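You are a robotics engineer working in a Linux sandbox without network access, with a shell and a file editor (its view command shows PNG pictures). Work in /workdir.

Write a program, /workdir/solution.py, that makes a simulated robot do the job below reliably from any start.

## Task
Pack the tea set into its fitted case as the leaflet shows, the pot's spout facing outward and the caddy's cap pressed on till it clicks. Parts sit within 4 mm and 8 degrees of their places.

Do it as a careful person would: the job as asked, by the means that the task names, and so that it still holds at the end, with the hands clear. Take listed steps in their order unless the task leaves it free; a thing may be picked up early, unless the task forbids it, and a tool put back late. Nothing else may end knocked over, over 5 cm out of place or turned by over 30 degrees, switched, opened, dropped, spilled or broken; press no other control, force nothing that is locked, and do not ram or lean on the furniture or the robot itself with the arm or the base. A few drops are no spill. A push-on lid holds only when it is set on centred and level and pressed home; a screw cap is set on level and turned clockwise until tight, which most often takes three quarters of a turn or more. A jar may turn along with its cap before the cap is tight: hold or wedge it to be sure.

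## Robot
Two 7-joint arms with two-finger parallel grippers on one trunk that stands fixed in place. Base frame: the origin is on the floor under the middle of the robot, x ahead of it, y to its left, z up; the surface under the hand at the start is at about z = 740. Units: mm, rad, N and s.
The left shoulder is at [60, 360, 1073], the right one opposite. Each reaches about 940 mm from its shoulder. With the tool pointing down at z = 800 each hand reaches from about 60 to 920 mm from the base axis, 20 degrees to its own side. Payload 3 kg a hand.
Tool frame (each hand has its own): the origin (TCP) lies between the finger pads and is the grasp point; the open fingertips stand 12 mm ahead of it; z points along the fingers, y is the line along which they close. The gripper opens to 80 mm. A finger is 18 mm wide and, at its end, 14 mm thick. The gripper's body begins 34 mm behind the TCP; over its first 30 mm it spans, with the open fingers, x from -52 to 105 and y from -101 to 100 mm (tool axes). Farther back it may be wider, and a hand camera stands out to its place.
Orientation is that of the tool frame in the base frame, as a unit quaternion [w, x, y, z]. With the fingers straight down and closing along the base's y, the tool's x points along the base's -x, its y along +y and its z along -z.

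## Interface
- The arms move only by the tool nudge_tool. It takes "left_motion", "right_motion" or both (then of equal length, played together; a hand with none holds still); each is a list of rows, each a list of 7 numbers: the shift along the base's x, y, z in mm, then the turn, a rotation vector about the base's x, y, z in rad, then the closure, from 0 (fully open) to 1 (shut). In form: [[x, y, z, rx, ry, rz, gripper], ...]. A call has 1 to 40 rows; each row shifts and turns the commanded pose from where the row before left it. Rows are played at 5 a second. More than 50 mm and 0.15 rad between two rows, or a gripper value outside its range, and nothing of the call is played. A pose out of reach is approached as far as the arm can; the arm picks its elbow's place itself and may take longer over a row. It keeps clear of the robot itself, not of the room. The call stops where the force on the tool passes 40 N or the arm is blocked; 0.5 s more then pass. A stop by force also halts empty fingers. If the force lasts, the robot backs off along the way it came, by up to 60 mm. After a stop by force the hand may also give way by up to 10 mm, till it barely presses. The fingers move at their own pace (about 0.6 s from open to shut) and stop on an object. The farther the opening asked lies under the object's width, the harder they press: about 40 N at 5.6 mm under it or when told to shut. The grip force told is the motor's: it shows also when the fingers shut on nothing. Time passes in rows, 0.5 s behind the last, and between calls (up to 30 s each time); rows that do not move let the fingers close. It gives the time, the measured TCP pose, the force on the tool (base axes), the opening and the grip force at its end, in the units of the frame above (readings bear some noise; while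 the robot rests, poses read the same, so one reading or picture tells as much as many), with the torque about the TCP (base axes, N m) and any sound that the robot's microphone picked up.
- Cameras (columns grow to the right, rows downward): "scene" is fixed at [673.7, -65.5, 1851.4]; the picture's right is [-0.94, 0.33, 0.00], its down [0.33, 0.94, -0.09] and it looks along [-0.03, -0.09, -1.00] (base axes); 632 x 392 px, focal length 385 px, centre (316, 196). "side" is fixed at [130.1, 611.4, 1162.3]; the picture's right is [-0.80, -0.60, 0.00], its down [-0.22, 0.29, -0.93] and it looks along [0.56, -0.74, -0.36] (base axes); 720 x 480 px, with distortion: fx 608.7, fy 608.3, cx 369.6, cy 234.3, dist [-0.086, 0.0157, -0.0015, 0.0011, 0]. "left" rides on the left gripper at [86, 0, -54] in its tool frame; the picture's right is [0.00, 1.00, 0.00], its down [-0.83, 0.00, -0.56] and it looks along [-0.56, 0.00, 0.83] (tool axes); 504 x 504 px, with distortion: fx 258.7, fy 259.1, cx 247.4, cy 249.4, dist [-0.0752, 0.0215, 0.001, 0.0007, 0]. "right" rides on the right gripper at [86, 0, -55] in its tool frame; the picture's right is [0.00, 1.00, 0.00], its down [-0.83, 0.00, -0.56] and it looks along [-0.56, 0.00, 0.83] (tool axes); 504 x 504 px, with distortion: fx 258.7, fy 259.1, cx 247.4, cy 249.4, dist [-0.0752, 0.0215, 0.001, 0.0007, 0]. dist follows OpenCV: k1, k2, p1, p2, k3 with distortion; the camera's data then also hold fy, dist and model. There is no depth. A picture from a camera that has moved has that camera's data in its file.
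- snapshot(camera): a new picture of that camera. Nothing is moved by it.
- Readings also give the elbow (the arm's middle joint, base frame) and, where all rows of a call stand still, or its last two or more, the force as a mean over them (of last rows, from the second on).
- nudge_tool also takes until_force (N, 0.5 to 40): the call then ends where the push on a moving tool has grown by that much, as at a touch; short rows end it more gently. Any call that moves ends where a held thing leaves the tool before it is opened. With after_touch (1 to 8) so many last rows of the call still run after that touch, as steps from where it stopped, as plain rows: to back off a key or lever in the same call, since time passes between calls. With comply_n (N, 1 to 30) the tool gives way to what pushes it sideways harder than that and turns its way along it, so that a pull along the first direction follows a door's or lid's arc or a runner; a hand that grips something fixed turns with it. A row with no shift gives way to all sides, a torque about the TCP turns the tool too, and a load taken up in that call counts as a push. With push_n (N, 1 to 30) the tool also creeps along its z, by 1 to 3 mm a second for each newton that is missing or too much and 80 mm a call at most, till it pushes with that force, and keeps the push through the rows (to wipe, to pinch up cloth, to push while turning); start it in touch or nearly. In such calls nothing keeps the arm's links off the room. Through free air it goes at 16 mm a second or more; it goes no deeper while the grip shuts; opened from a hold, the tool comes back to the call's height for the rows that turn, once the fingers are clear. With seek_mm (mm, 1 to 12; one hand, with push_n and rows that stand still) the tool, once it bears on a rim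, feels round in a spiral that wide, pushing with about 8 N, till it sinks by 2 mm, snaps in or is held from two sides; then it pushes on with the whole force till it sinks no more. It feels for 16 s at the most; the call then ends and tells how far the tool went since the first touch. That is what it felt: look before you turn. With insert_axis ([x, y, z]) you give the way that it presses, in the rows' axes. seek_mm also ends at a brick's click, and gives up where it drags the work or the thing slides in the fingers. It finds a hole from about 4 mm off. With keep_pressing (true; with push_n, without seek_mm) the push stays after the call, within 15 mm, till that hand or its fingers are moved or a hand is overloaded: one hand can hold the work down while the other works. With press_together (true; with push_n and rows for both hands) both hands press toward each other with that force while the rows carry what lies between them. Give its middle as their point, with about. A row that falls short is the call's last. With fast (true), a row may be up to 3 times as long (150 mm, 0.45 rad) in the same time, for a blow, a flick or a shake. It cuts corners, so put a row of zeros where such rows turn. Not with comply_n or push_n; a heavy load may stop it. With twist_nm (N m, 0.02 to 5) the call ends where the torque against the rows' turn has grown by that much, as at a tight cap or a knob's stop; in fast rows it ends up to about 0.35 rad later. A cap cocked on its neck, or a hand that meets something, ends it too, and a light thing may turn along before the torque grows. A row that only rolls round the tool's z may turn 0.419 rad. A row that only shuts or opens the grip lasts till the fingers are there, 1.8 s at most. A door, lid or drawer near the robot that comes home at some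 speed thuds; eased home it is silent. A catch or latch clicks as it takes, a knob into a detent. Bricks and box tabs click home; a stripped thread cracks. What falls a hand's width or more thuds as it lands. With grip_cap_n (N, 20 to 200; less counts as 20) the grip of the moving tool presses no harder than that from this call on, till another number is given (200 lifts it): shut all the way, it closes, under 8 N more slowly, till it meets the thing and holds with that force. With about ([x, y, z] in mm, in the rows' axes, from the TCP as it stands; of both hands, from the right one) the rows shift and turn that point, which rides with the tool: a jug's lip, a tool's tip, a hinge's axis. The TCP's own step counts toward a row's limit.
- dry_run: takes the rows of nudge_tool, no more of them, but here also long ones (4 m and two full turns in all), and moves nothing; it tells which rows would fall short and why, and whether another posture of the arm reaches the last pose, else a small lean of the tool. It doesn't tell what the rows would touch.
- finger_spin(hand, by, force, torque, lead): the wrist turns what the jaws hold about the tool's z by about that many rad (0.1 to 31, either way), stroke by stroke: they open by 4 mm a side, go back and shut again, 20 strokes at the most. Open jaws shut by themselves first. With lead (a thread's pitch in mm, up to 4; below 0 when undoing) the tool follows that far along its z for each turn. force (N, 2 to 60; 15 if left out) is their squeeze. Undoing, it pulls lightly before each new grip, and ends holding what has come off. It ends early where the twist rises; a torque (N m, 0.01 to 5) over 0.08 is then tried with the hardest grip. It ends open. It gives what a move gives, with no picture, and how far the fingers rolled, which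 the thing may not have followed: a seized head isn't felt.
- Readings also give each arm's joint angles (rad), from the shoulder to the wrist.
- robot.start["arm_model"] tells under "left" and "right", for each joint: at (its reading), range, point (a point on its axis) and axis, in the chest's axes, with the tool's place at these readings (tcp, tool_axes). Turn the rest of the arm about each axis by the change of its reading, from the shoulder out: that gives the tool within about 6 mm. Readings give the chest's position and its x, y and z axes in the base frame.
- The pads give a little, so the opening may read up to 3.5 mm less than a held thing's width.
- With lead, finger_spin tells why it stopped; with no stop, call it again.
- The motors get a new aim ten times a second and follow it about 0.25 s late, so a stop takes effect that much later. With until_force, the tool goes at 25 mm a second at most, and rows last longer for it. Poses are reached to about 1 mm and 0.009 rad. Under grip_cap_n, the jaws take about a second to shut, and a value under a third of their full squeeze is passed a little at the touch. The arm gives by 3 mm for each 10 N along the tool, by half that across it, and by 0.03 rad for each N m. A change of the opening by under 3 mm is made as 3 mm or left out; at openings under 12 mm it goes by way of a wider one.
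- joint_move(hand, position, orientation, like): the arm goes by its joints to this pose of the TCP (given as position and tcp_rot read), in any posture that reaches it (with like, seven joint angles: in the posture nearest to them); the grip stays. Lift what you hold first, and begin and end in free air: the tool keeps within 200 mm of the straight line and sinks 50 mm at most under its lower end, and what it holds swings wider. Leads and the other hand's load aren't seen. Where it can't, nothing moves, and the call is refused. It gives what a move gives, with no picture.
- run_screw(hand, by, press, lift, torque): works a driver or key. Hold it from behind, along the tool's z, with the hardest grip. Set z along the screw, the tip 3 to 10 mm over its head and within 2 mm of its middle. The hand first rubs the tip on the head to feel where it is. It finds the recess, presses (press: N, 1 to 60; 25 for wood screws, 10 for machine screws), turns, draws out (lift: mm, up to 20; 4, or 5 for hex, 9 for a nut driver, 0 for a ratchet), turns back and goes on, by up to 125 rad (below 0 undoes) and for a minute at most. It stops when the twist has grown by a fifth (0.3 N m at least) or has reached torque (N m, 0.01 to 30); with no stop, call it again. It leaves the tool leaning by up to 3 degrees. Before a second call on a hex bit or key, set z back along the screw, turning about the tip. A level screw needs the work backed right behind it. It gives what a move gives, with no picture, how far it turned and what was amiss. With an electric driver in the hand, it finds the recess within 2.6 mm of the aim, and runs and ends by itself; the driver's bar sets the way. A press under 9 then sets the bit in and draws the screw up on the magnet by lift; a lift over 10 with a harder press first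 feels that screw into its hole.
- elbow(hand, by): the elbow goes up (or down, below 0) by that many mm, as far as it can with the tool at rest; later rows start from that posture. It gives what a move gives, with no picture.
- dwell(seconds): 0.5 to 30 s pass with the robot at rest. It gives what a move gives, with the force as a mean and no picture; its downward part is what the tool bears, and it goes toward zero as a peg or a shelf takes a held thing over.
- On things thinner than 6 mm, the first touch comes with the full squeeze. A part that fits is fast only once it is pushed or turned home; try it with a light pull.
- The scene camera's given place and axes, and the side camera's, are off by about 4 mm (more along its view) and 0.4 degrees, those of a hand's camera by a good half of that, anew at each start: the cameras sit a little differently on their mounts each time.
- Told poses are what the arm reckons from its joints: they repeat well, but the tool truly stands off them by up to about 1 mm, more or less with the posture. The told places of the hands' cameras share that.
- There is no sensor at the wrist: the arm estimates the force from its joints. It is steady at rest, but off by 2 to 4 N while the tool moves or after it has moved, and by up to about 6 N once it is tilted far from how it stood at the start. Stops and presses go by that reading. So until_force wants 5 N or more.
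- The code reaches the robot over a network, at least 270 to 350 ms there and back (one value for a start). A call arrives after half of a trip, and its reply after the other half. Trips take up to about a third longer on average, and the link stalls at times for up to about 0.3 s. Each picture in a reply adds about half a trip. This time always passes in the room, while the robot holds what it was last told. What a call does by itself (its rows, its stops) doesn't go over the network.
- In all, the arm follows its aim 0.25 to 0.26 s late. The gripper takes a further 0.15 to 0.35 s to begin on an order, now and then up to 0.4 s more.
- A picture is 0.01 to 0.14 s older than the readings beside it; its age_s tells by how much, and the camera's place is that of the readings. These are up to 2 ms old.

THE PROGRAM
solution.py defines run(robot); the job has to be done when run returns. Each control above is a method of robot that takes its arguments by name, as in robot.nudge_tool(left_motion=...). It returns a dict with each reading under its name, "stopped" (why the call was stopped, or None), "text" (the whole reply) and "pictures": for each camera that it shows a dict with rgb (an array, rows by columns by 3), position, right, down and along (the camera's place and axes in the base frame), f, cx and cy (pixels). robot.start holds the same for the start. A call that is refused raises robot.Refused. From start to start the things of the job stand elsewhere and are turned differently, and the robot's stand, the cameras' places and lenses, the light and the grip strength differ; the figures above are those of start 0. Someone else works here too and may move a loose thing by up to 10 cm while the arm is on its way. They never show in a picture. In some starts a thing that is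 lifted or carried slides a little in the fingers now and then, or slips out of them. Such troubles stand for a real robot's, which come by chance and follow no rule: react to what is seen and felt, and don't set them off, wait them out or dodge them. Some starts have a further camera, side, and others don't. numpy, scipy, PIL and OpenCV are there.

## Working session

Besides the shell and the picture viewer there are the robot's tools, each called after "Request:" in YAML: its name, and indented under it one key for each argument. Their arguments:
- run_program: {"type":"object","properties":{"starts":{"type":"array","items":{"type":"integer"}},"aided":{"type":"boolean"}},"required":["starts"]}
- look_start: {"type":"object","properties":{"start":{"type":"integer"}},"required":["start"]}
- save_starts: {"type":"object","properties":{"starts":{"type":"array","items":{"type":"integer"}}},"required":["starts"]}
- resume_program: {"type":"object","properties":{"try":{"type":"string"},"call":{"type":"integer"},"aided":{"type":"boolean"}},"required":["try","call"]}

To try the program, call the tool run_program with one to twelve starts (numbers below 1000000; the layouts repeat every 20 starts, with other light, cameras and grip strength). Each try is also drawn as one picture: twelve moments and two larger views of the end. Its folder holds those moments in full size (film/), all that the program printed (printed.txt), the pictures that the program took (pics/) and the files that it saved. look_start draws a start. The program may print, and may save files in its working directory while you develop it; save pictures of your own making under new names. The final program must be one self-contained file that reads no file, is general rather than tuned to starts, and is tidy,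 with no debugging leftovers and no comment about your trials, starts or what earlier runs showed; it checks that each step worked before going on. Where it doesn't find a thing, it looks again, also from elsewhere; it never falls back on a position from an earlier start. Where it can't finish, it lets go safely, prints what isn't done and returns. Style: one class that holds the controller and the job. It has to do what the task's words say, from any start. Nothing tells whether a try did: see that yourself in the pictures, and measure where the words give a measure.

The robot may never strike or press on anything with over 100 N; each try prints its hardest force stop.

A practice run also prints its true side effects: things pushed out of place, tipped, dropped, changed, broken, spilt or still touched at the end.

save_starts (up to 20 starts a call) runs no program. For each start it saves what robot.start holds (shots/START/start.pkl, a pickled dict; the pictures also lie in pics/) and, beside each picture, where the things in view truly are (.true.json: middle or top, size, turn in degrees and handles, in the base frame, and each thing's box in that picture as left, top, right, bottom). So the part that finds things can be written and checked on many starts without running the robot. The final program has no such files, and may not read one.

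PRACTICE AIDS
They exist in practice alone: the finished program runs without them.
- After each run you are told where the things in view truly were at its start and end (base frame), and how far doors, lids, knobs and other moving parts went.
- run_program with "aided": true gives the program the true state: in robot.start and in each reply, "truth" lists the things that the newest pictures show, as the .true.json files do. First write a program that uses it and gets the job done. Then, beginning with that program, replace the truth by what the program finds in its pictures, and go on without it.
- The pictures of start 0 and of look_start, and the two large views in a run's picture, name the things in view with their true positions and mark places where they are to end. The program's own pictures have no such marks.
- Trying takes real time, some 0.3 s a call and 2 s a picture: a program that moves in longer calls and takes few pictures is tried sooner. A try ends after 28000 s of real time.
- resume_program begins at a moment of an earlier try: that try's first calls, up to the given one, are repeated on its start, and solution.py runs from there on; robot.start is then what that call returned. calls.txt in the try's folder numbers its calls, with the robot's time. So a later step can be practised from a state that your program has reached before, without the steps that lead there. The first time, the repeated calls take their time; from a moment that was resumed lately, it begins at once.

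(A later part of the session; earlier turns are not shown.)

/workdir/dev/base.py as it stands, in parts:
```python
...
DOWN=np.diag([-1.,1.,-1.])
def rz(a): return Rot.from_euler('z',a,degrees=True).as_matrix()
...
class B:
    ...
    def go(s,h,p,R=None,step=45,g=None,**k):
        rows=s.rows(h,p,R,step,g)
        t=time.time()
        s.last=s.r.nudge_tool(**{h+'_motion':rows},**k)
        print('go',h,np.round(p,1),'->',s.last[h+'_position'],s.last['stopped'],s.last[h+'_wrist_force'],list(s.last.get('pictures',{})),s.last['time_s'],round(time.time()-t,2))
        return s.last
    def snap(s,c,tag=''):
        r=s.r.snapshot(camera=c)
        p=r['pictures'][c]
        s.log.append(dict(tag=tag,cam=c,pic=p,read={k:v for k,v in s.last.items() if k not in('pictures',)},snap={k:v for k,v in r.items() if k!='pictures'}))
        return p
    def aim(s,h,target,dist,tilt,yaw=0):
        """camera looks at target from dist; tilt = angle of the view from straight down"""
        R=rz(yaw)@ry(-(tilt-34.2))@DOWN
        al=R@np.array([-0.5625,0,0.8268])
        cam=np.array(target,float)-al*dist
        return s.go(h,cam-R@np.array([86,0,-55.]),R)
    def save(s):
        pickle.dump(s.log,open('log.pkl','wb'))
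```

Request:
run_program:
  starts: [11]
  aided: true

```text
start 11: the program ran to its end; ended at 17 s after 12 calls; force stops 0; side effects: none; picture: runs/002_start11/film.png
truly, at the start (base frame, mm): small clay pot middle [685.0, 184.0, 775.0], turned 75.0 degrees; steel infuser middle [699.0, 303.0, 768.0], turned 175.0 degrees; clay pot lid middle [578.0, 150.0, 761.0], turned -90.0 degrees; pale green serving jug middle [679.0, -243.0, 778.0], turned -77.0 degrees; bamboo sieve middle [585.0, -425.0, 760.0], turned -90.0 degrees; blue tea caddy middle [670.0, -425.0, 779.0], turned -90.0 degrees; pale green tasting cup middle [575.0, 240.0, 767.0], turned -90.0 degrees; pale green tasting cup middle [613.0, 342.0, 767.0], turned -5.0 degrees; pale green tasting cup middle [580.0, -255.0, 767.0], turned -90.0 degrees; pale green tasting cup middle [585.0, -340.0, 767.0], turned -90.0 degrees; square bamboo saucer middle [495.0, 155.0, 753.0], turned -96.0 degrees; square bamboo saucer middle [490.0, 240.0, 753.0], turned -92.0 degrees; square bamboo saucer middle [521.0, 324.0, 753.0], turned 127.0 degrees; square bamboo saucer middle [495.0, -255.0, 753.0], turned -84.0 degrees; bamboo tongs middle [515.0, -381.0, 756.0], turned -90.0 degrees; bamboo pot brush middle [472.0, -380.0, 756.0], turned -90.0 degrees
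truly, at the end (base frame, mm): small clay pot middle [685.0, 184.0, 775.0], turned 75.0 degrees; steel infuser middle [699.0, 303.0, 768.0], turned 175.0 degrees; clay pot lid middle [578.0, 150.0, 761.0], turned -90.0 degrees; pale green serving jug middle [679.0, -243.0, 778.0], turned -77.0 degrees; bamboo sieve middle [585.0, -425.0, 760.0], turned -90.0 degrees; blue tea caddy middle [670.0, -425.0, 779.0], turned -90.0 degrees; pale green tasting cup middle [575.0, 240.0, 767.0], turned -90.0 degrees; pale green tasting cup middle [613.0, 342.0, 767.0], turned -5.0 degrees; pale green tasting cup middle [580.0, -255.0, 767.0], turned -90.0 degrees; pale green tasting cup middle [585.0, -340.0, 767.0], turned -90.0 degrees; square bamboo saucer middle [495.0, 155.0, 753.0], turned -96.0 degrees; square bamboo saucer middle [490.0, 240.0, 753.0], turned -92.0 degrees; square bamboo saucer middle [521.0, 324.0, 753.0], turned 127.0 degrees; square bamboo saucer middle [495.0, -255.0, 753.0], turned -84.0 degrees; bamboo tongs middle [515.0, -381.0, 756.0], turned -90.0 degrees; bamboo pot brush middle [472.0, -380.0, 756.0], turned -90.0 degrees
': [578.0, 150.0, 761.0], 'size': [42.0, 42.0, 24.0], 'yaw': -90.0, 'tilt': 0, 'foot_top_z': [749.0, 773.0]}, {'name': 'pale green serving jug', 'centre': [679.0, -243.0, 778.0], 'size': [50.0, 50.0, 58.0], 'yaw': -77.0, 'tilt': 0, 'foot_top_z': [749.0, 807.0]}, {'name': 'bamboo sieve', 'centre': [585.0, -425.0, 760.0], 'size': [54.0, 54.0, 22.0], 'yaw': -90.0, 'tilt': 0, 'foot_top_z': [749.0, 771.0]}, {'name': 'blue tea caddy', 'centre': [670.0, -425.0, 779.0], 'size': [44.0, 44.0, 60.0], 'yaw': -90.0, 'tilt': 0, 'foot_top_z': [749.0, 809.0]}, {'name': 'pale green tasting cup', 'centre': [575.0, 240.0, 767.0], 'size': [50.0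, 50.0, 36.0], 'yaw': -90.0, 'tilt': 0, 'foot_top_z': [749.0, 785.0]}, {'name': 'pale green tasting cup', 'centre': [613.0, 342.0, 767.0], 'size': [50.0, 50.0, 36.0], 'yaw': -5.0, 'tilt': 0, 'foot_top_z': [749.0, 785.0]}, {'name': 'pale green tasting cup', 'centre': [580.0, -255.0, 767.0], 'size': [50.0, 50.0, 36.0], 'yaw': -90.0, 'tilt': 0, 'foot_top_z': [749.0, 785.0]}, {'name': 'pale green tasting cup', 'centre': [585.0, -340.0, 767.0], 'size': [50.0, 50.0, 36.0], 'yaw': -90.0, 'tilt': 0, 'foot_top_z': [749.0, 785.0]}, {'name': 'square bamboo saucer', 'centre': [495.0, 155.0, 753.0], 'size': [50.0, 50.0, 8.0], 'yaw': -96.0, 'tilt': 0, 'foot_top_z': [749.0, 757.0]}, {'name': 'square bamboo saucer', 'centre': [490.0, 240.0, 753.0], 'size': [50.0, 50.0, 8.0], 'yaw': -92.0, 'tilt': 0, 'foot_top_z': [749.0, 757.0]}, {'name': 'square bamboo saucer', 'centre': [521.0, 324.0, 753.0], 'size': [50.0, 50.0, 8.0], 'yaw': 127.0, 'tilt': 0, 'foot_top_z': [749.0, 757.0]}, {'name': 'square bamboo saucer', 'centre': [495.0, -255.0, 753.0], 'size': [50.0, 50.0, 8.0], 'yaw': -84.0, 'tilt': 0, 'foot_top_z': [749.0, 757.0]}, {'name': 'bamboo tongs', 'centre': [515.0, -381.0, 756.0], 'size': [120.0, 16.0, 15.0], 'yaw': -90.0, 'tilt': 0, 'foot_top_z': [749.0, 764.0]}, {'name': 'bamboo pot brush', 'centre': [472.0, -380.0, 756.0], 'size': [110.0, 14.0, 15.0], 'yaw': -90.0, 'tilt': 0, 'foot_top_z': [749.0, 764.0]}]}
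go right [702.1 -50.  962.8] -> [702.0, -49.2, 961.7] None [-0.5, -0.9, 2.5] [] 5.5 1.06
go right [615.1 -50.  946.2] -> [614.7, -49.7, 947.4] None [-0.1, -0.8, -2.7] [] 8.6 1.74
go right [ 625.1 -340.   926.2] -> [625.7, -340.3, 926.2] None [-0.3, 0.2, -1.1] [] 11.3 1.59
go right [ 450 -350 1100] -> [450.3, -349.6, 1099.8] None [0.2, -0.5, -1.4] [] 14.6 1.81
go left [625.1 240.  926.2] -> [625.1, 239.4, 926.0] None [-0.1, 1.4, 0.7] [] 16.9 1.43
```

```bash
cd /workdir; ls -R runs/002_start11 | head -60; cut -c1-900 runs/002_start11/printed.txt | grep -v "^\[{'name"; cat runs/002_start11/calls.txt | cut -c1-200
```

```text
runs/002_start11:
calls.txt
film
film.png
log.pkl
pics
printed.txt
solution.py

runs/002_start11/film:
00_0s.png
01_0s.png
02_5s.png
03_5s.png
04_5s.png
05_11s.png
06_11s.png
07_17s.png
08_17s.png
09_17s.png
10_17s.png
11_17s.png

runs/002_start11/pics:
000_left.json
000_left.png
000_right.json
000_right.png
000_scene.json
000_scene.png
000_side.json
000_side.png
003_right.json
003_right.png
006_right.json
006_right.png
008_right.json
008_right.png
011_right.json
011_right.png
015_left.json
015_left.png
['Refused', '__class__', '__copy__', '__deepcopy__', '__delattr__', '__dict__', '__dir__', '__doc__', '__eq__', '__firstlineno__', '__format__', '__ge__', '__getattr__', '__getattribute__', '__getstate__', '__gt__', '__hash__', '__init__', '__init_subclass__', '__le__', '__lt__', '__module__', '__ne__', '__new__', '__reduce__', '__reduce_ex__', '__repr__', '__setattr__', '__sizeof__', '__static_attributes__', '__str__', '__subclasshook__', '__weakref__', '_answer', '_n', 'start']
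go left [ 450  350 1100] -> [449.2, 349.9, 1100.1] None [0.1, 0.6, 0.3] [] 1.7 1.1
time_s: 1.7
left_position: [449.2, 349.9, 1100.1]
left_tcp_rot: [0.002, 0.002, 1.0, 0.0]
left_wrist_force: [0.1, 0.6, 0.3]
left_torque: [0.16, -0.14, -0.01]
left_finger_gap: 79.9
left_gripper_force: 0.0
left_joint angles: [0.086, -0.515, -0.054, 2.506, -0.028, 1.147, 0.047]
left_elbow: [-23.2, 372.1, 1389.0]
right_position: [601.2, -255.8, 1085.1]
right_tcp_rot: [-0.001, 0.0, 1.0, 0.0]
right_wrist_force: [-0.5, -0.8, -1.0]
right_torque: [0.07, 0.01, -0.08]
right_finger_gap: 79.9
right_gripper_force: 0.0
right_joint angles: [0.105, 0.0, 0.086, 2.03, 0.0, 1.112, 0.19]
right_elbow: [141.3, -344.0, 1389.1]
left joints allow a turn about the tool's z of: [4.712, -2.967]
chest position: [0.1, -0.0, 1072.9]
chest axes: [[1.0, 0.0, -0.0002], [0.0, 1.0, 0.0001], [0.0002, -0.0001, 1.0]]
go right [ 615.5  -50.  1012.8] -> [615.6, -50.5, 1013.9] None [-0.3, -1.8, -0.1] [] 3.5 1.14
{'stopped': None, 'text': 'taken', 'taken': '', 'truth': [{'name': 'small clay pot', 'centre': [685.0, 184.0, 775.0], 'size': [106.0, 59.0, 52.0], 'yaw': 75.0, 'tilt': 0, 'foot_top_z': [749.0, 801.0]}, {'name': 'steel infuser', 'centre': [699.0, 303.0, 768.0], 'size': [41.0, 41.0, 38.0], 'yaw': 175.0, 'tilt': 0, 'foot_top_z': [749.0, 787.0]}, {'name': 'clay pot lid', 'centre': [578.0, 150.0, 761.0], 'size': [42.0, 42.0, 24.0], 'yaw': -90.0, 'tilt': 0, 'foot_top_z': [749.0, 773.0]}, {'name': 'pale green serving jug', 'centre': [679.0, -243.0, 778.0], 'size': [50.0, 50.0, 58.0], 'yaw': -77.0, 'tilt': 0, 'foot_top_z': [749.0, 807.0]}, {'name': 'bamboo sieve', 'centre': [585.0, -425.0, 760.0], 'size': [54.0, 54.0, 22.0], 'yaw': -90.0, 'tilt': 0, 'foot_top_z': [749.0, 771.0]}, {'name': 'blue tea caddy', 'centre': [670.0, -425.0,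 779.0], 'size': [44.0, 44.0, 60.0], 'yaw': -90.0, 'tilt': 0, 'fo
go right [702.1 -50.  962.8] -> [702.0, -49.2, 961.7] None [-0.5, -0.9, 2.5] [] 5.5 1.06
go right [615.1 -50.  946.2] -> [614.7, -49.7, 947.4] None [-0.1, -0.8, -2.7] [] 8.6 1.74
go right [ 625.1 -340.   926.2] -> [625.7, -340.3, 926.2] None [-0.3, 0.2, -1.1] [] 11.3 1.59
go right [ 450 -350 1100] -> [450.3, -349.6, 1099.8] None [0.2, -0.5, -1.4] [] 14.6 1.81
go left [625.1 240.  926.2] -> [625.1, 239.4, 926.0] None [-0.1, 1.4, 0.7] [] 16.9 1.43
1 1.7 s nudge_tool
2 3.5 s nudge_tool
3 3.9 s snapshot
4 5.5 s nudge_tool
5 5.8 s snapshot
6 8.6 s nudge_tool
7 8.9 s snapshot
8 11.3 s nudge_tool
9 11.7 s snapshot
10 14.6 s nudge_tool
11 16.9 s nudge_tool
12 17.2 s snapshot
```

```bash
cd /workdir; python3 -c "
import cv2,numpy as np
a=cv2.imread('runs/002_start11/pics/006_right.png')[::-1,::-1]
b=cv2.imread('runs/002_start11/pics/003_right.png')[::-1,::-1]
cv2.imwrite('view/a.jpg',np.hstack([cv2.resize(x,None,fx=2,fy=2,interpolation=cv2.INTER_CUBIC) for x in (b,a)]))
"
```

```text
(no output)
```

View /workdir/view/a.jpg

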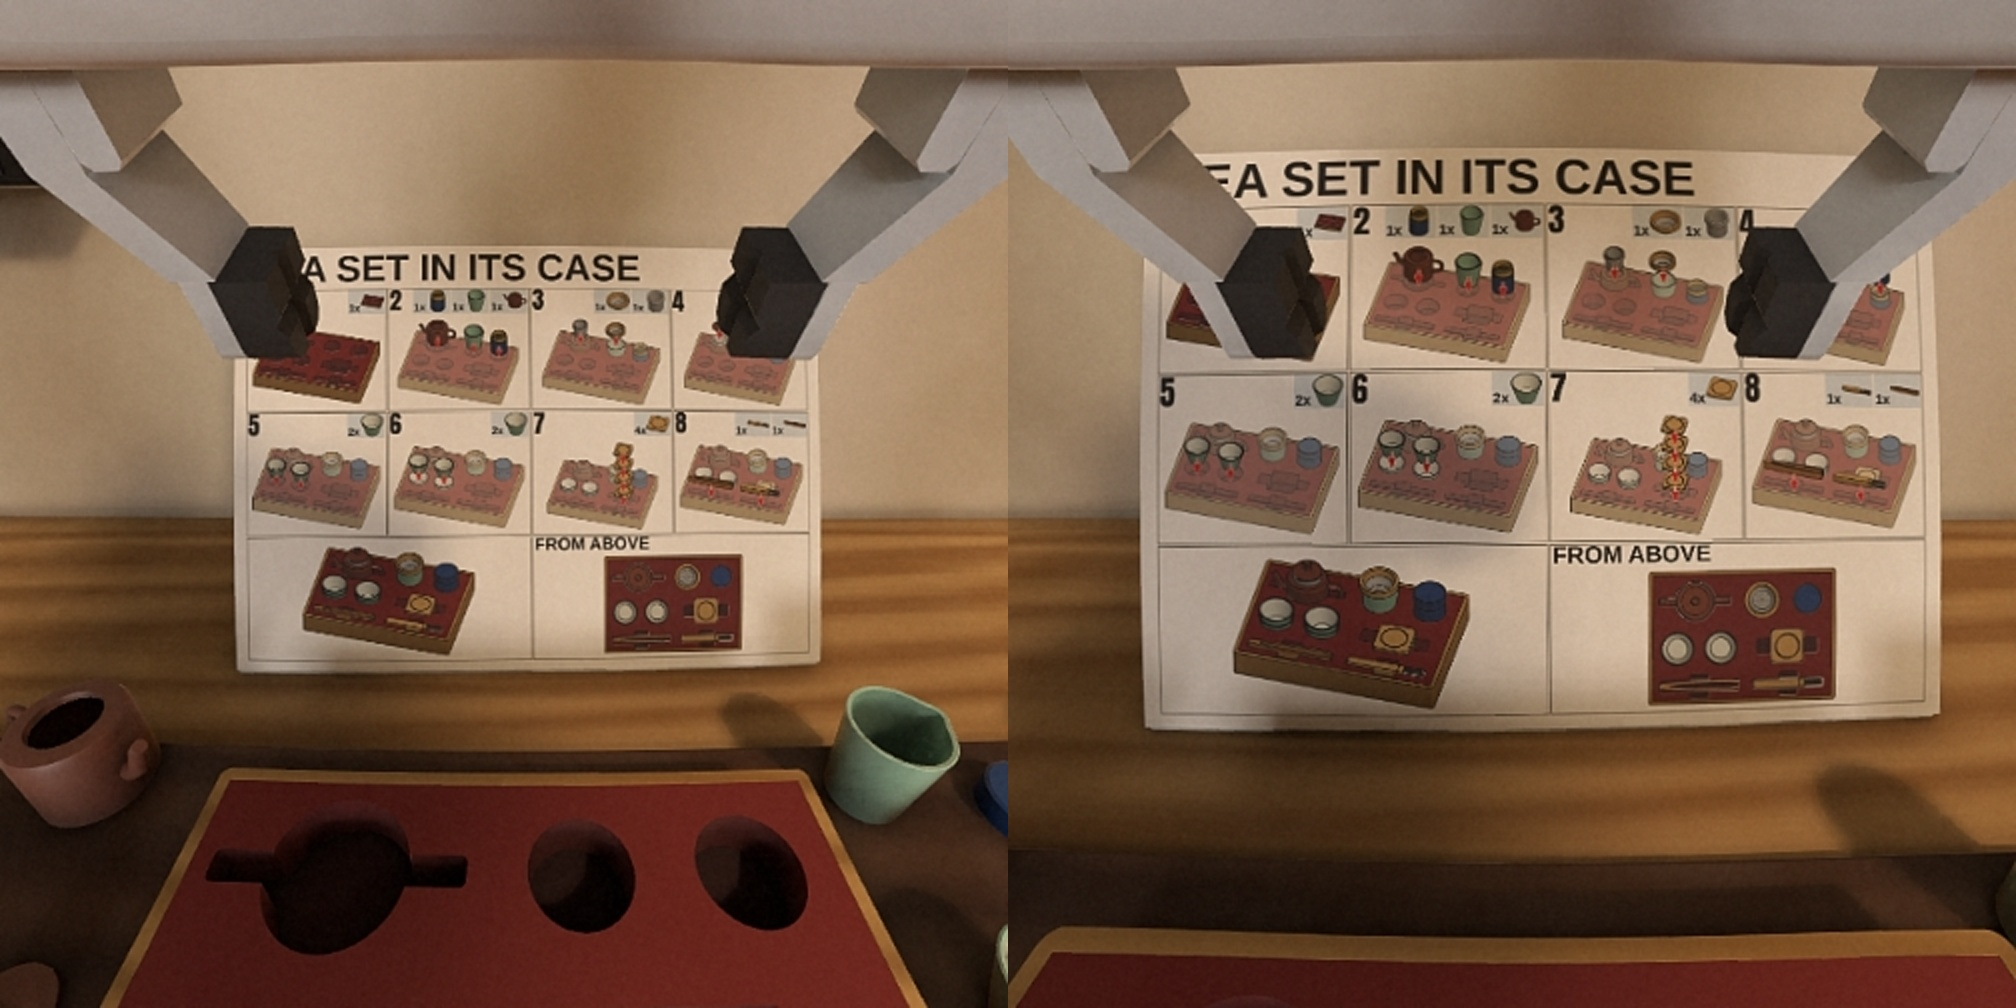

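```bash
cd /workdir; python3 -c "
import cv2,numpy as np
L=[cv2.imread('runs/002_start11/pics/%s.png'%n)[::-1,::-1] for n in ('015_left','008_right','011_right')]
cv2.imwrite('view/a.jpg',np.hstack([cv2.resize(x[60:460,40:470],None,fx=1.55,fy=1.55,interpolation=cv2.INTER_CUBIC) for x in L]),[1,95])
"
```

```text
(no output)
```

View /workdir/view/a.jpg

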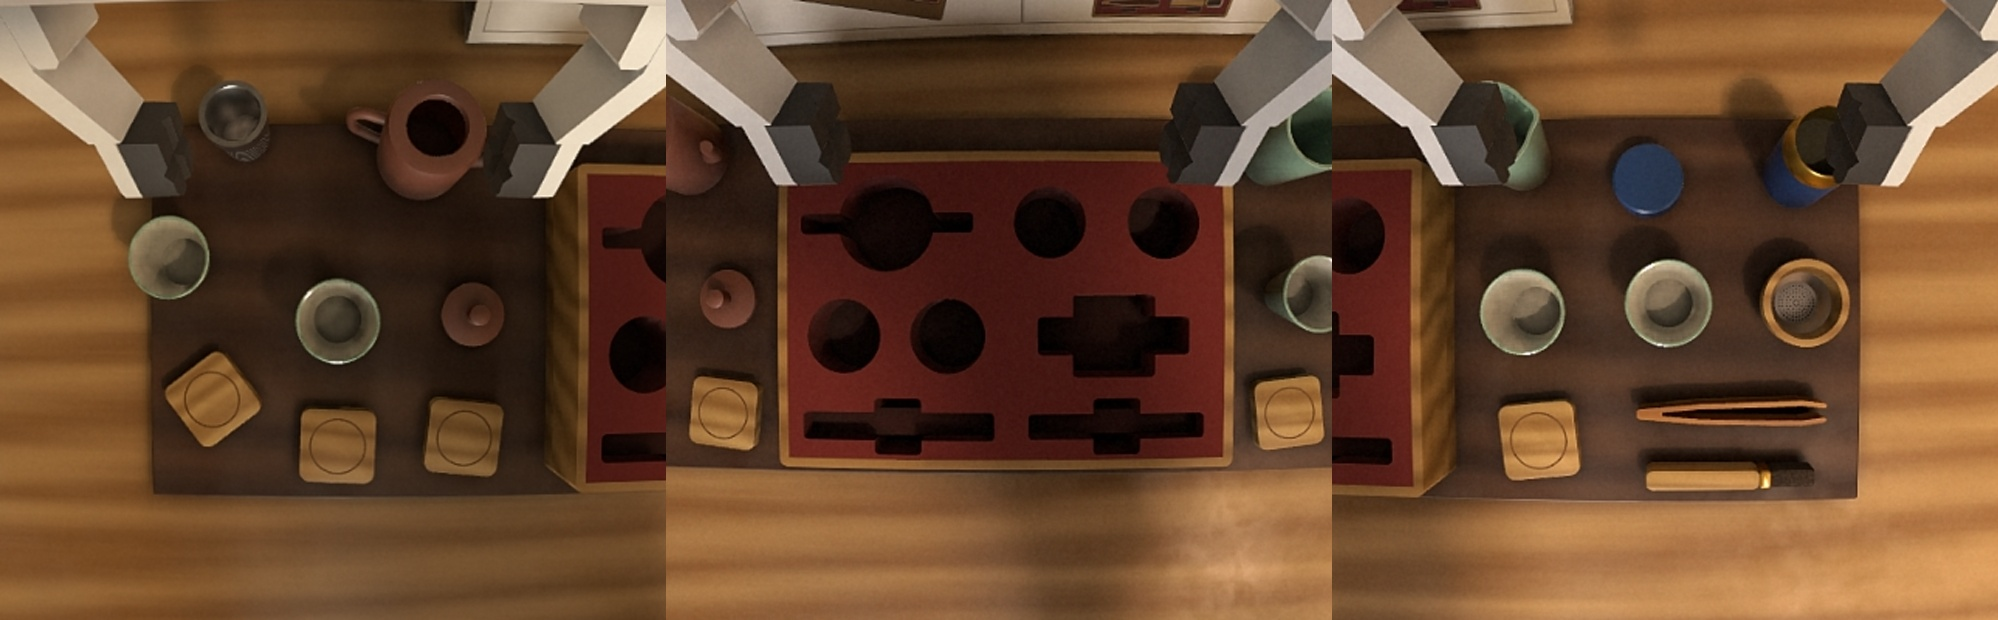

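```bash
cd /workdir; cat > dev/cam.py <<'E'
import numpy as np, cv2, pickle, json
def K(p): return np.array([[p['f'],0,p['cx']],[0,p.get('fy',p['f']),p['cy']],[0,0,1.]])
def Rm(p): return np.array([p['right'],p['down'],p['along']],float)
def ray(p,uv):
    uv=np.array(uv,float).reshape(-1,1,2)
    n=cv2.undistortPointsIter(uv,K(p),np.array(p.get('dist',[0]*5),float),None,None,(3,30,1e-9)).reshape(-1,2)
    d=np.c_[n,np.ones(len(n))]@Rm(p)
    return d/np.linalg.norm(d,axis=1)[:,None]
def tri(obs):
    A=np.zeros((3,3));b=np.zeros(3)
    for p,uv in obs:
        d=ray(p,uv)[0];M=np.eye(3)-np.outer(d,d);A+=M;b+=M@np.array(p['position'])
    return np.linalg.solve(A,b)
def onz(p,uv,z):
    d=ray(p,uv);o=np.array(p['position']);return o+d*((z-o[2])/d[:,2])[:,None]
def proj(p,X):
    X=np.array(X,float).reshape(-1,3)
    c=(X-p['position'])@Rm(p).T
    return cv2.projectPoints(c,np.zeros(3),np.zeros(3),K(p),np.array(p.get('dist',[0]*5),float))[0].reshape(-1,2)
E
python3 - <<'E'
import sys; sys.path.insert(0,'dev')
from cam import *
L=pickle.load(open('runs/002_start11/log.pkl','rb'))
a,b=L[0]['pic'],L[1]['pic']
f=lambda u,v:(503-(u%1008-0.5)/2,503-(v-0.5)/2)
print('bl',tri([(a,f(238,671)),(b,f(1145,728))]))
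print('br',tri([(a,f(820,663)),(b,f(1939,714))]))
print('title E',tri([(a,f(638,256)),(b,f(1693,161))]))
print('5',tri([(a,f(253,425)),(b,f(1167,391))]))
print('wall',tri([(a,f(900,518)),(b,f(1985,520))]), onz(a,f(900,518),740))
c=L[2]['pic']
g=lambda u,v:(503-((u-666.5)/1.55+40),503-(v/1.55+60))
print('case',tri([(a,f(222,781)),(c,g(790,162))]),tri([(a,f(798,780)),(c,g(1222,162))]))
print(tri([(a,f(208,851)),(c,g(802,213))]),tri([(a,f(466,858)),(c,g(972,213))]))
E
```

```text
bl [765.82768327 142.24660778 749.05455703]
br [ 777.25633401 -277.52438649  744.18129489]
title E [ 915.35991633 -139.84452312 1001.56811937]
5 [854.67595095 131.96783004 897.62189497]
wall [1014.59795877 -507.29209963  725.07793669] [[ 990.71990213 -485.21100188  740.        ]]
case [673.78505271 102.90272688 764.254149  ] [ 669.79606262 -201.60749538  772.02634868]
[636.19549311  91.22749058 767.97072074] [633.95952918 -29.75699064 772.03281062]
```

```bash
cd /workdir; cat dev/base.py > solution.py; cat >> solution.py <<'E'
def run(robot):
    b=B(robot)
    try:
        b.go('left',[450,350,1100])
        for y,z,t in [(-180,790,50),(40,790,50),(-200,870,60),(-100,940,60),(-210,940,60)]:
            b.aim('right',[772+(z-745)/1.732,y,z],140,t); b.snap('right','leaf')
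        b.go('right',[600,-200,1000],DOWN)
        for h,sg in (('right',-1),('left',1)):
            for yaw,tilt,d in [(0,0,260),(0,34,260),(-60,34,230),(-90,20,200),(60,34,230),(90,20,200),(0,10,170)]:
                b.aim(h,[575,-50,780],d,tilt,yaw); b.snap(h,'case')
            T={'right':[(665,-250,780),(670,-400,780),(585,-400,760),(580,-260,770),(495,-380,755),(495,-255,755)],
               'left':[(685,190,780),(699,303,775),(578,170,765),(495,200,755)]}[h]
            for t in T:
                b.go(h,[t[0]-30,t[1],960],DOWN)
                for yaw,tilt,d in [(0,5,165),(0,50,190),(-sg*80,45,180)]:
                    b.aim(h,t,d,tilt,yaw); b.snap(h,'obj')
            b.go(h,[450,sg*350,1100],DOWN)
        # look at the right hand from the left camera
        b.go('right',[560,-80,960],DOWN)
        b.go('left',[450,250,1100],DOWN)
        b.aim('left',[560,-80,1030],300,85,-90); b.snap('left','hand')
        b.go('right',[560,-80,960],rz(-90)@DOWN); b.snap('left','hand')
        b.go('right',[560,-80,960],rz(-90)@DOWN,g=1); b.last=robot.dwell(seconds=1); b.snap('left','hand'); b.snap('right','closed')
        b.go('right',[560,-80,960],rz(90)@DOWN,g=.5); b.snap('left','hand');  b.snap('right','half')
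    finally:
        b.save()
E
```

```text
(no output)
```

Request:
run_program:
  starts: [11]

```text
start 11: the program ran to its end; ended at 209 s after 125 calls; force stops 0; side effects: none; picture: runs/003_start11/film.png
truly, at the start (base frame, mm): small clay pot middle [685.0, 184.0, 775.0], turned 75.0 degrees; steel infuser middle [699.0, 303.0, 768.0], turned 175.0 degrees; clay pot lid middle [578.0, 150.0, 761.0], turned -90.0 degrees; pale green serving jug middle [679.0, -243.0, 778.0], turned -77.0 degrees; bamboo sieve middle [585.0, -425.0, 760.0], turned -90.0 degrees; blue tea caddy middle [670.0, -425.0, 779.0], turned -90.0 degrees; pale green tasting cup middle [575.0, 240.0, 767.0], turned -90.0 degrees; pale green tasting cup middle [613.0, 342.0, 767.0], turned -5.0 degrees; pale green tasting cup middle [580.0, -255.0, 767.0], turned -90.0 degrees; pale green tasting cup middle [585.0, -340.0, 767.0], turned -90.0 degrees; square bamboo saucer middle [495.0, 155.0, 753.0], turned -96.0 degrees; square bamboo saucer middle [490.0, 240.0, 753.0], turned -92.0 degrees; square bamboo saucer middle [521.0, 324.0, 753.0], turned 127.0 degrees; square bamboo saucer middle [495.0, -255.0, 753.0], turned -84.0 degrees; bamboo tongs middle [515.0, -381.0, 756.0], turned -90.0 degrees; bamboo pot brush middle [472.0, -380.0, 756.0], turned -90.0 degrees
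truly, at the end (base frame, mm): small clay pot middle [685.0, 184.0, 775.0], turned 75.0 degrees; steel infuser middle [699.0, 303.0, 768.0], turned 175.0 degrees; clay pot lid middle [578.0, 150.0, 761.0], turned -90.0 degrees; pale green serving jug middle [679.0, -243.0, 778.0], turned -77.0 degrees; bamboo sieve middle [585.0, -425.0, 760.0], turned -90.0 degrees; blue tea caddy middle [670.0, -425.0, 779.0], turned -90.0 degrees; pale green tasting cup middle [575.0, 240.0, 767.0], turned -90.0 degrees; pale green tasting cup middle [613.0, 342.0, 767.0], turned -5.0 degrees; pale green tasting cup middle [580.0, -255.0, 767.0], turned -90.0 degrees; pale green tasting cup middle [585.0, -340.0, 767.0], turned -90.0 degrees; square bamboo saucer middle [495.0, 155.0, 753.0], turned -96.0 degrees; square bamboo saucer middle [490.0, 240.0, 753.0], turned -92.0 degrees; square bamboo saucer middle [521.0, 324.0, 753.0], turned 127.0 degrees; square bamboo saucer middle [495.0, -255.0, 753.0], turned -84.0 degrees; bamboo tongs middle [515.0, -381.0, 756.0], turned -90.0 degrees; bamboo pot brush middle [472.0, -380.0, 756.0], turned -90.0 degrees
.2] -> [515.6, -49.7, 939.9] None [0.2, 1.7, 0.7] [] 119.8 1.33
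go left [553.5 -12.8 915.3] -> [553.3, -12.6, 915.2] None [-0.5, 1.5, 0.8] [] 122.8 1.6
go left [575.  -51.4 893.5] -> [574.7, -52.3, 894.4] None [-0.1, 1.3, 0.0] [] 125.1 1.28
go left [553.5 -87.2 915.3] -> [554.0, -86.7, 914.8] None [0.4, 1.6, 0.0] [] 130.3 3.04
go left [575.  -48.6 893.5] -> [574.9, -47.9, 892.7] None [-0.7, 0.8, 1.3] [] 132.7 1.32
go left [601.3 -50.  862. ] -> [601.2, -51.1, 862.1] None [1.8, 1.5, 1.2] [] 136.4 2.13
go left [655 190 960] -> [654.9, 190.5, 960.0] None [0.2, 0.6, 1.8] [] 138.9 1.43
go left [718.8 190.  854.4] -> [719.5, 189.6, 854.4] None [0.8, 2.1, 1.0] [] 140.7 1.15
go left [637.1 190.  872.6] -> [637.1, 191.1, 872.4] None [1.2, 2.1, -0.9] [] 143.2 1.38
go left [679.3 222.1 869.3] -> [678.7, 221.6, 868.9] None [1.1, 0.4, -0.1] [] 146.5 1.95
go left [669 303 960] -> [669.0, 303.5, 960.7] None [0.3, 0.9, 0.1] [] 150.0 2.06
go left [732.8 303.  849.4] -> [733.3, 303.0, 849.7] None [-0.3, 1.4, 0.3] [] 152.5 1.71
go left [651.1 303.  867.6] -> [650.5, 303.4, 868.0] None [0.0, 1.7, -0.4] [] 155.2 1.56
go left [693.3 335.1 864.3] -> [694.3, 334.0, 863.8] None [-1.0, 1.6, 1.2] [] 159.2 2.42
go left [548 170 960] -> [546.9, 170.7, 959.2] None [0.3, 1.9, -0.5] [] 162.8 1.92
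go left [611.8 170.  839.4] -> [612.7, 168.6, 839.4] None [0.2, 1.3, 0.7] [] 164.4 1.1
go left [530.1 170.  857.6] -> [529.3, 170.5, 857.2] None [-0.1, 1.3, -0.2] [] 167.1 1.46
go left [572.3 202.1 854.3] -> [572.3, 202.5, 853.9] None [-1.0, 1.0, 0.8] [] 170.7 1.89
go left [465 200 960] -> [464.6, 200.2, 959.5] None [0.3, 0.5, 0.4] [] 174.2 1.92
go left [528.8 200.  829.4] -> [528.5, 200.4, 830.3] None [0.9, 2.2, 0.5] [] 176.8 1.52
go left [447.1 200.  847.6] -> [447.3, 200.1, 846.8] None [0.1, 1.0, 0.1] [] 180.1 2.02
go left [489.3 232.1 844.3] -> [489.0, 231.9, 845.3] None [-1.4, 0.7, 1.0] [] 183.5 1.91
go left [ 450  350 1100] -> [450.5, 349.8, 1099.7] None [0.8, 1.2, 1.0] [] 187.0 1.97
go right [560 -80 960] -> [560.1, -80.5, 959.1] None [1.5, -1.8, 1.3] [] 189.4 1.53
go left [ 450  250 1100] -> [449.7, 249.9, 1099.9] None [-0.6, 2.2, 0.2] [] 190.8 0.9
go left [ 560.   121.9 1087.9] -> [561.0, 122.0, 1088.7] None [-1.1, 0.8, 0.6] [] 194.2 2.36
go right [560 -80 960] -> [561.1, -79.8, 959.8] None [0.4, -1.7, 0.2] [] 198.0 2.25
go right [560 -80 960] -> [560.1, -79.6, 959.8] None [0.7, -2.3, 0.4] [] 200.0 1.01
go right [560 -80 960] -> [559.9, -79.8, 959.5] None [1.7, -0.5, 1.7] [] 208.2 3.41
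```

```bash
cd /workdir; ls runs; cat runs/003*/printed.txt | awk '{ if ($0 !~ /None/) print }' | head; tail -5 runs/003*/printed.txt
```

```text
002_start11
003_start11
go left [ 450  250 1100] -> [449.7, 249.9, 1099.9] None [-0.6, 2.2, 0.2] [] 190.8 0.9
go left [ 560.   121.9 1087.9] -> [561.0, 122.0, 1088.7] None [-1.1, 0.8, 0.6] [] 194.2 2.36
go right [560 -80 960] -> [561.1, -79.8, 959.8] None [0.4, -1.7, 0.2] [] 198.0 2.25
go right [560 -80 960] -> [560.1, -79.6, 959.8] None [0.7, -2.3, 0.4] [] 200.0 1.01
go right [560 -80 960] -> [559.9, -79.8, 959.5] None [1.7, -0.5, 1.7] [] 208.2 3.41
```

```bash
cd /workdir; python3 - <<'E'
import sys; sys.path.insert(0,'dev')
from cam import *
L=pickle.load(open('runs/003_start11/log.pkl','rb'))
print([(i,l['cam'],l['tag']) for i,l in enumerate(L)][::5],len(L))
im=[L[i]['pic']['rgb'][::-1,::-1,::-1] for i in range(5)]
def c(x,y0,y1,x0,x1,f): return np.clip(cv2.resize(x[y0:y1,x0:x1],None,fx=f,fy=f,interpolation=cv2.INTER_CUBIC)*1.3,0,255).astype(np.uint8)
cv2.imwrite('view/a.jpg',np.hstack([c(im[0],170,370,100,400,3.3),c(im[1],170,370,100,400,3.3)]),[1,95])
E
```

```text
[(0, 'right', 'leaf'), (5, 'right', 'case'), (10, 'right', 'case'), (15, 'right', 'obj'), (20, 'right', 'obj'), (25, 'right', 'obj'), (30, 'left', 'case'), (35, 'left', 'case'), (40, 'left', 'obj'), (45, 'left', 'obj'), (50, 'left', 'hand')] 55
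```

View /workdir/view/a.jpg

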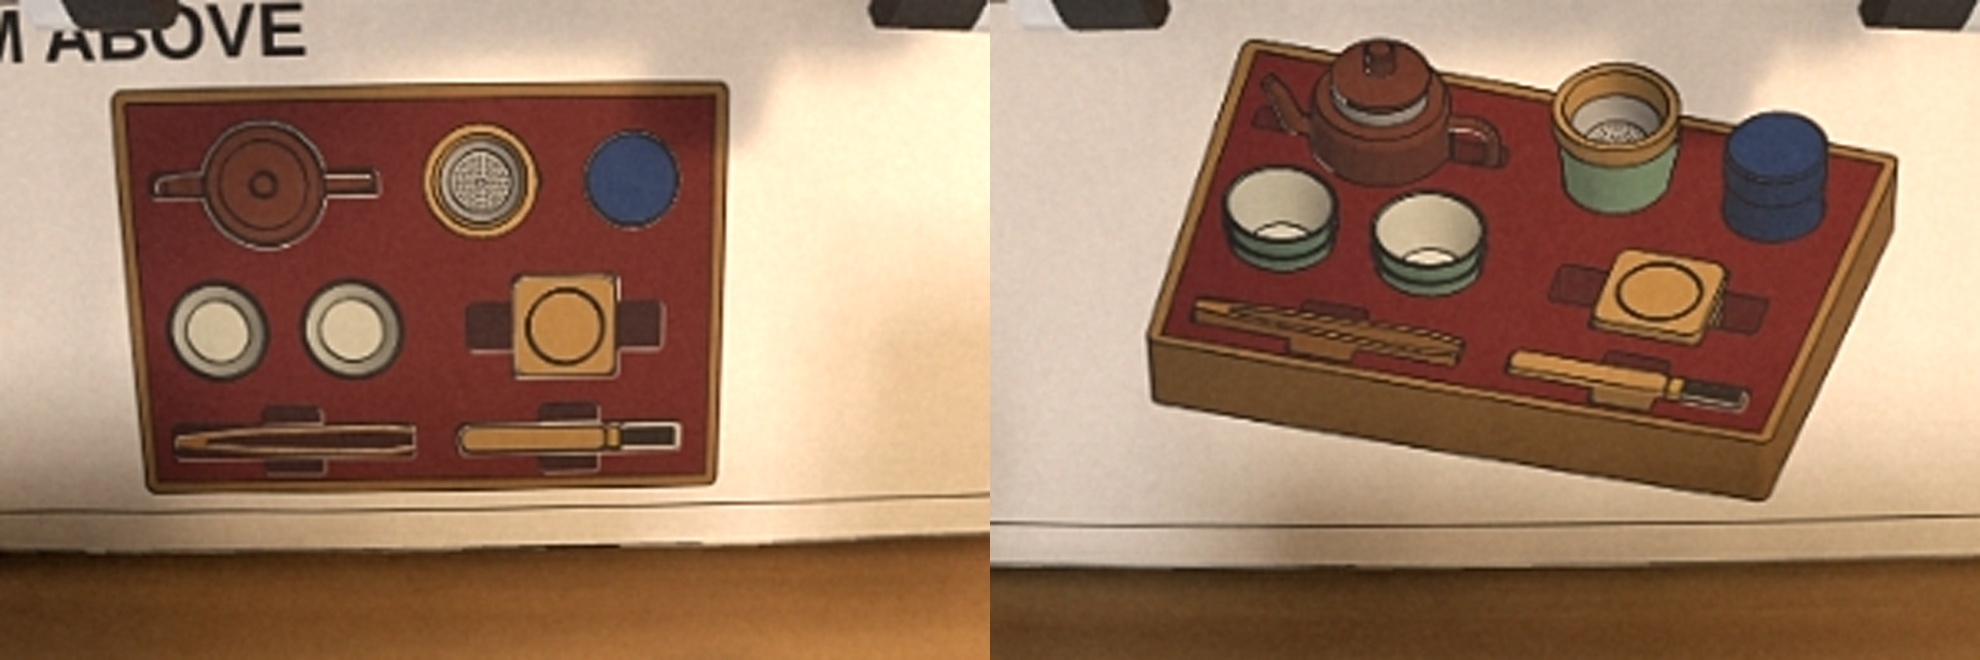

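```bash
cd /workdir; python3 - <<'E'
import sys; sys.path.insert(0,'dev')
from cam import *
L=pickle.load(open('runs/003_start11/log.pkl','rb'))
def crop(i,X,r=42,n=330):
    p=L[i]['pic']; u,v=proj(p,X)[0]; s=r*p['f']/((np.array(X)-p['position'])@p['along'])
    M=np.array([[-2*s/n,0,u+s],[0,-2*s/n,v+s]])
    im=cv2.warpAffine(p['rgb'][:,:,::-1],M,(n,n),flags=cv2.INTER_CUBIC|cv2.WARP_INVERSE_MAP)
    im=(255*(im/255.)**0.7).astype(np.uint8)
    cv2.putText(im,str(i),(3,15),0,.5,(0,255,255),1); return im
rows=[[crop(i,[679,-243,778]) for i in (12,13,14)]+[crop(i,[670,-425,779]) for i in (15,16,17)],
[crop(i,[585,-425,760]) for i in (18,19,20)]+[crop(i,[580,-255,767]) for i in (21,22,23)],
[crop(i,[685,184,775],60) for i in (37,38,39)]+[crop(i,[699,303,768]) for i in (40,41,42)],
[crop(i,[578,150,761],30) for i in (43,44,45)]+[crop(i,[495,-380,756],70) for i in (24,25,26)]]
cv2.imwrite('view/a.jpg',np.vstack([np.hstack(r) for r in rows]),[1,92])
E
```

```text
(no output)
```

View /workdir/view/a.jpg

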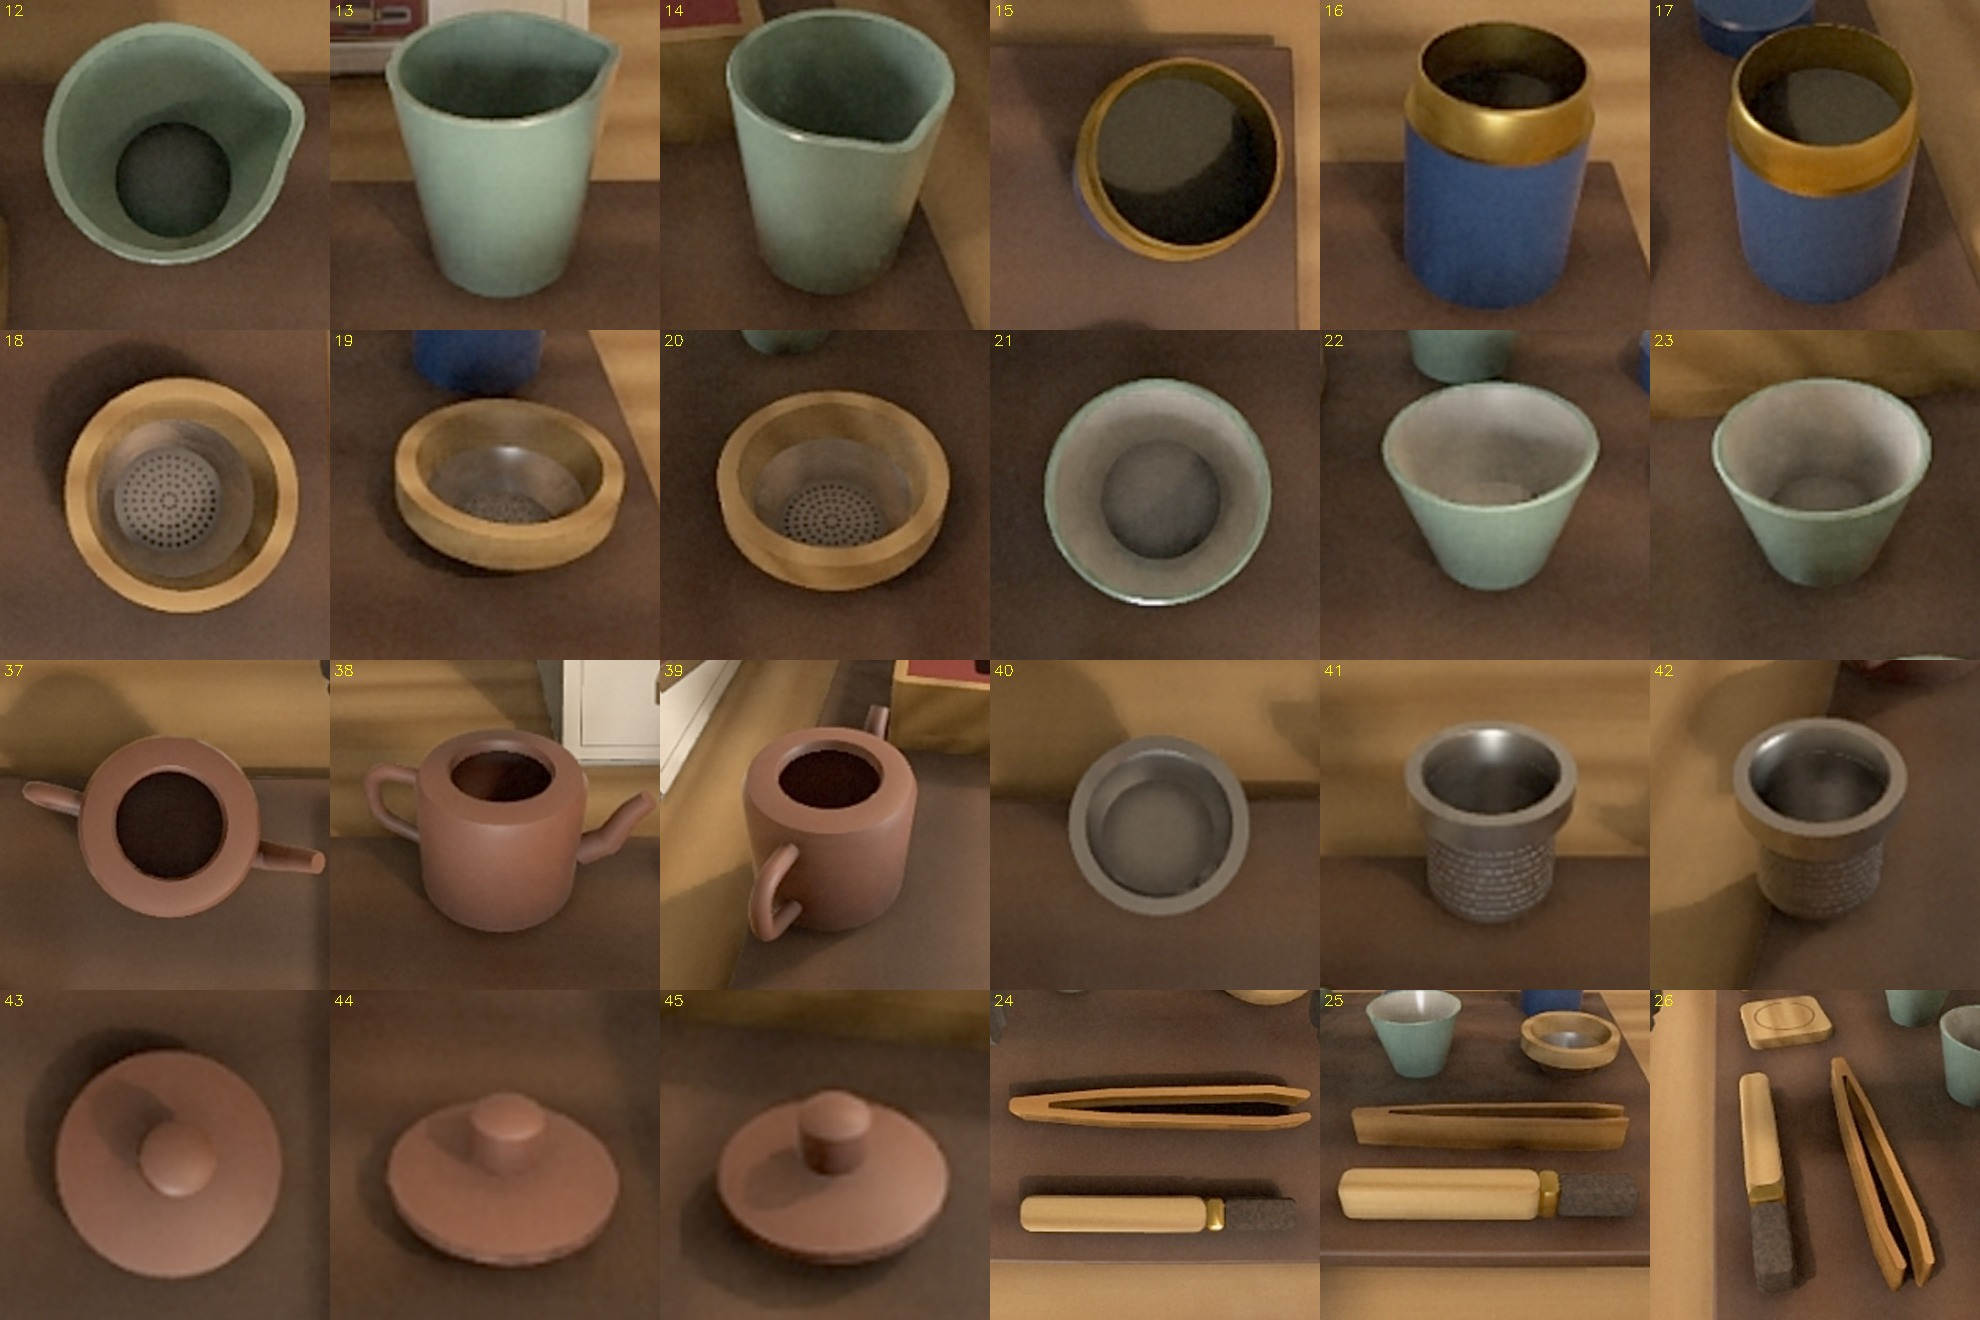

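```bash
cd /workdir; python3 - <<'E'
import sys; sys.path.insert(0,'dev')
from cam import *
from scipy.spatial.transform import Rotation as Rot
L=pickle.load(open('runs/003_start11/log.pkl','rb'))
def ortho(i,ax,n=640,s=2.6):
    p=L[i]['pic']; r=L[i]['read']; q=r['right_tcp_rot']; R=Rot.from_quat(q[1:]+q[:1]).as_matrix(); t=np.array(r['right_position'])
    g=(np.mgrid[0:n,0:n].transpose(1,2,0)-[n*0.9,n/2])/s
    X=np.zeros((n,n,3)); X[...,2]=g[...,0]; X[...,ax]=g[...,1]
    uv=proj(p,X.reshape(-1,3)@R.T+t).reshape(n,n,2).astype(np.float32)
    im=cv2.remap(p['rgb'][:,:,::-1],uv[...,0],uv[...,1],cv2.INTER_CUBIC)
    im=(255*(im/255.)**0.7).astype(np.uint8)
    for k in range(-200,201,20):
        y=int(n*.9+k*s);x=int(n/2+k*s)
        cv2.putText(im,str(k),(0,y+4),0,.4,(0,255,255),1); cv2.putText(im,str(k),(x-10,n-5),0,.4,(0,255,255),1)
        for k2 in range(-200,201,20): cv2.circle(im,(int(n/2+k2*s),y),1,(0,0,255),-1)
    return im
print([(i,L[i]['tag'],L[i]['read']['right_finger_gap']) for i in range(49,55)])
cv2.imwrite('view/a.jpg',np.hstack([ortho(49,0),ortho(50,1),ortho(51,1)]),[1,92])
E
```

```text
[(49, 'hand', 79.9), (50, 'hand', 79.9), (51, 'hand', 0.0), (52, 'closed', 0.0), (53, 'hand', 40.0), (54, 'half', 40.0)]
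```

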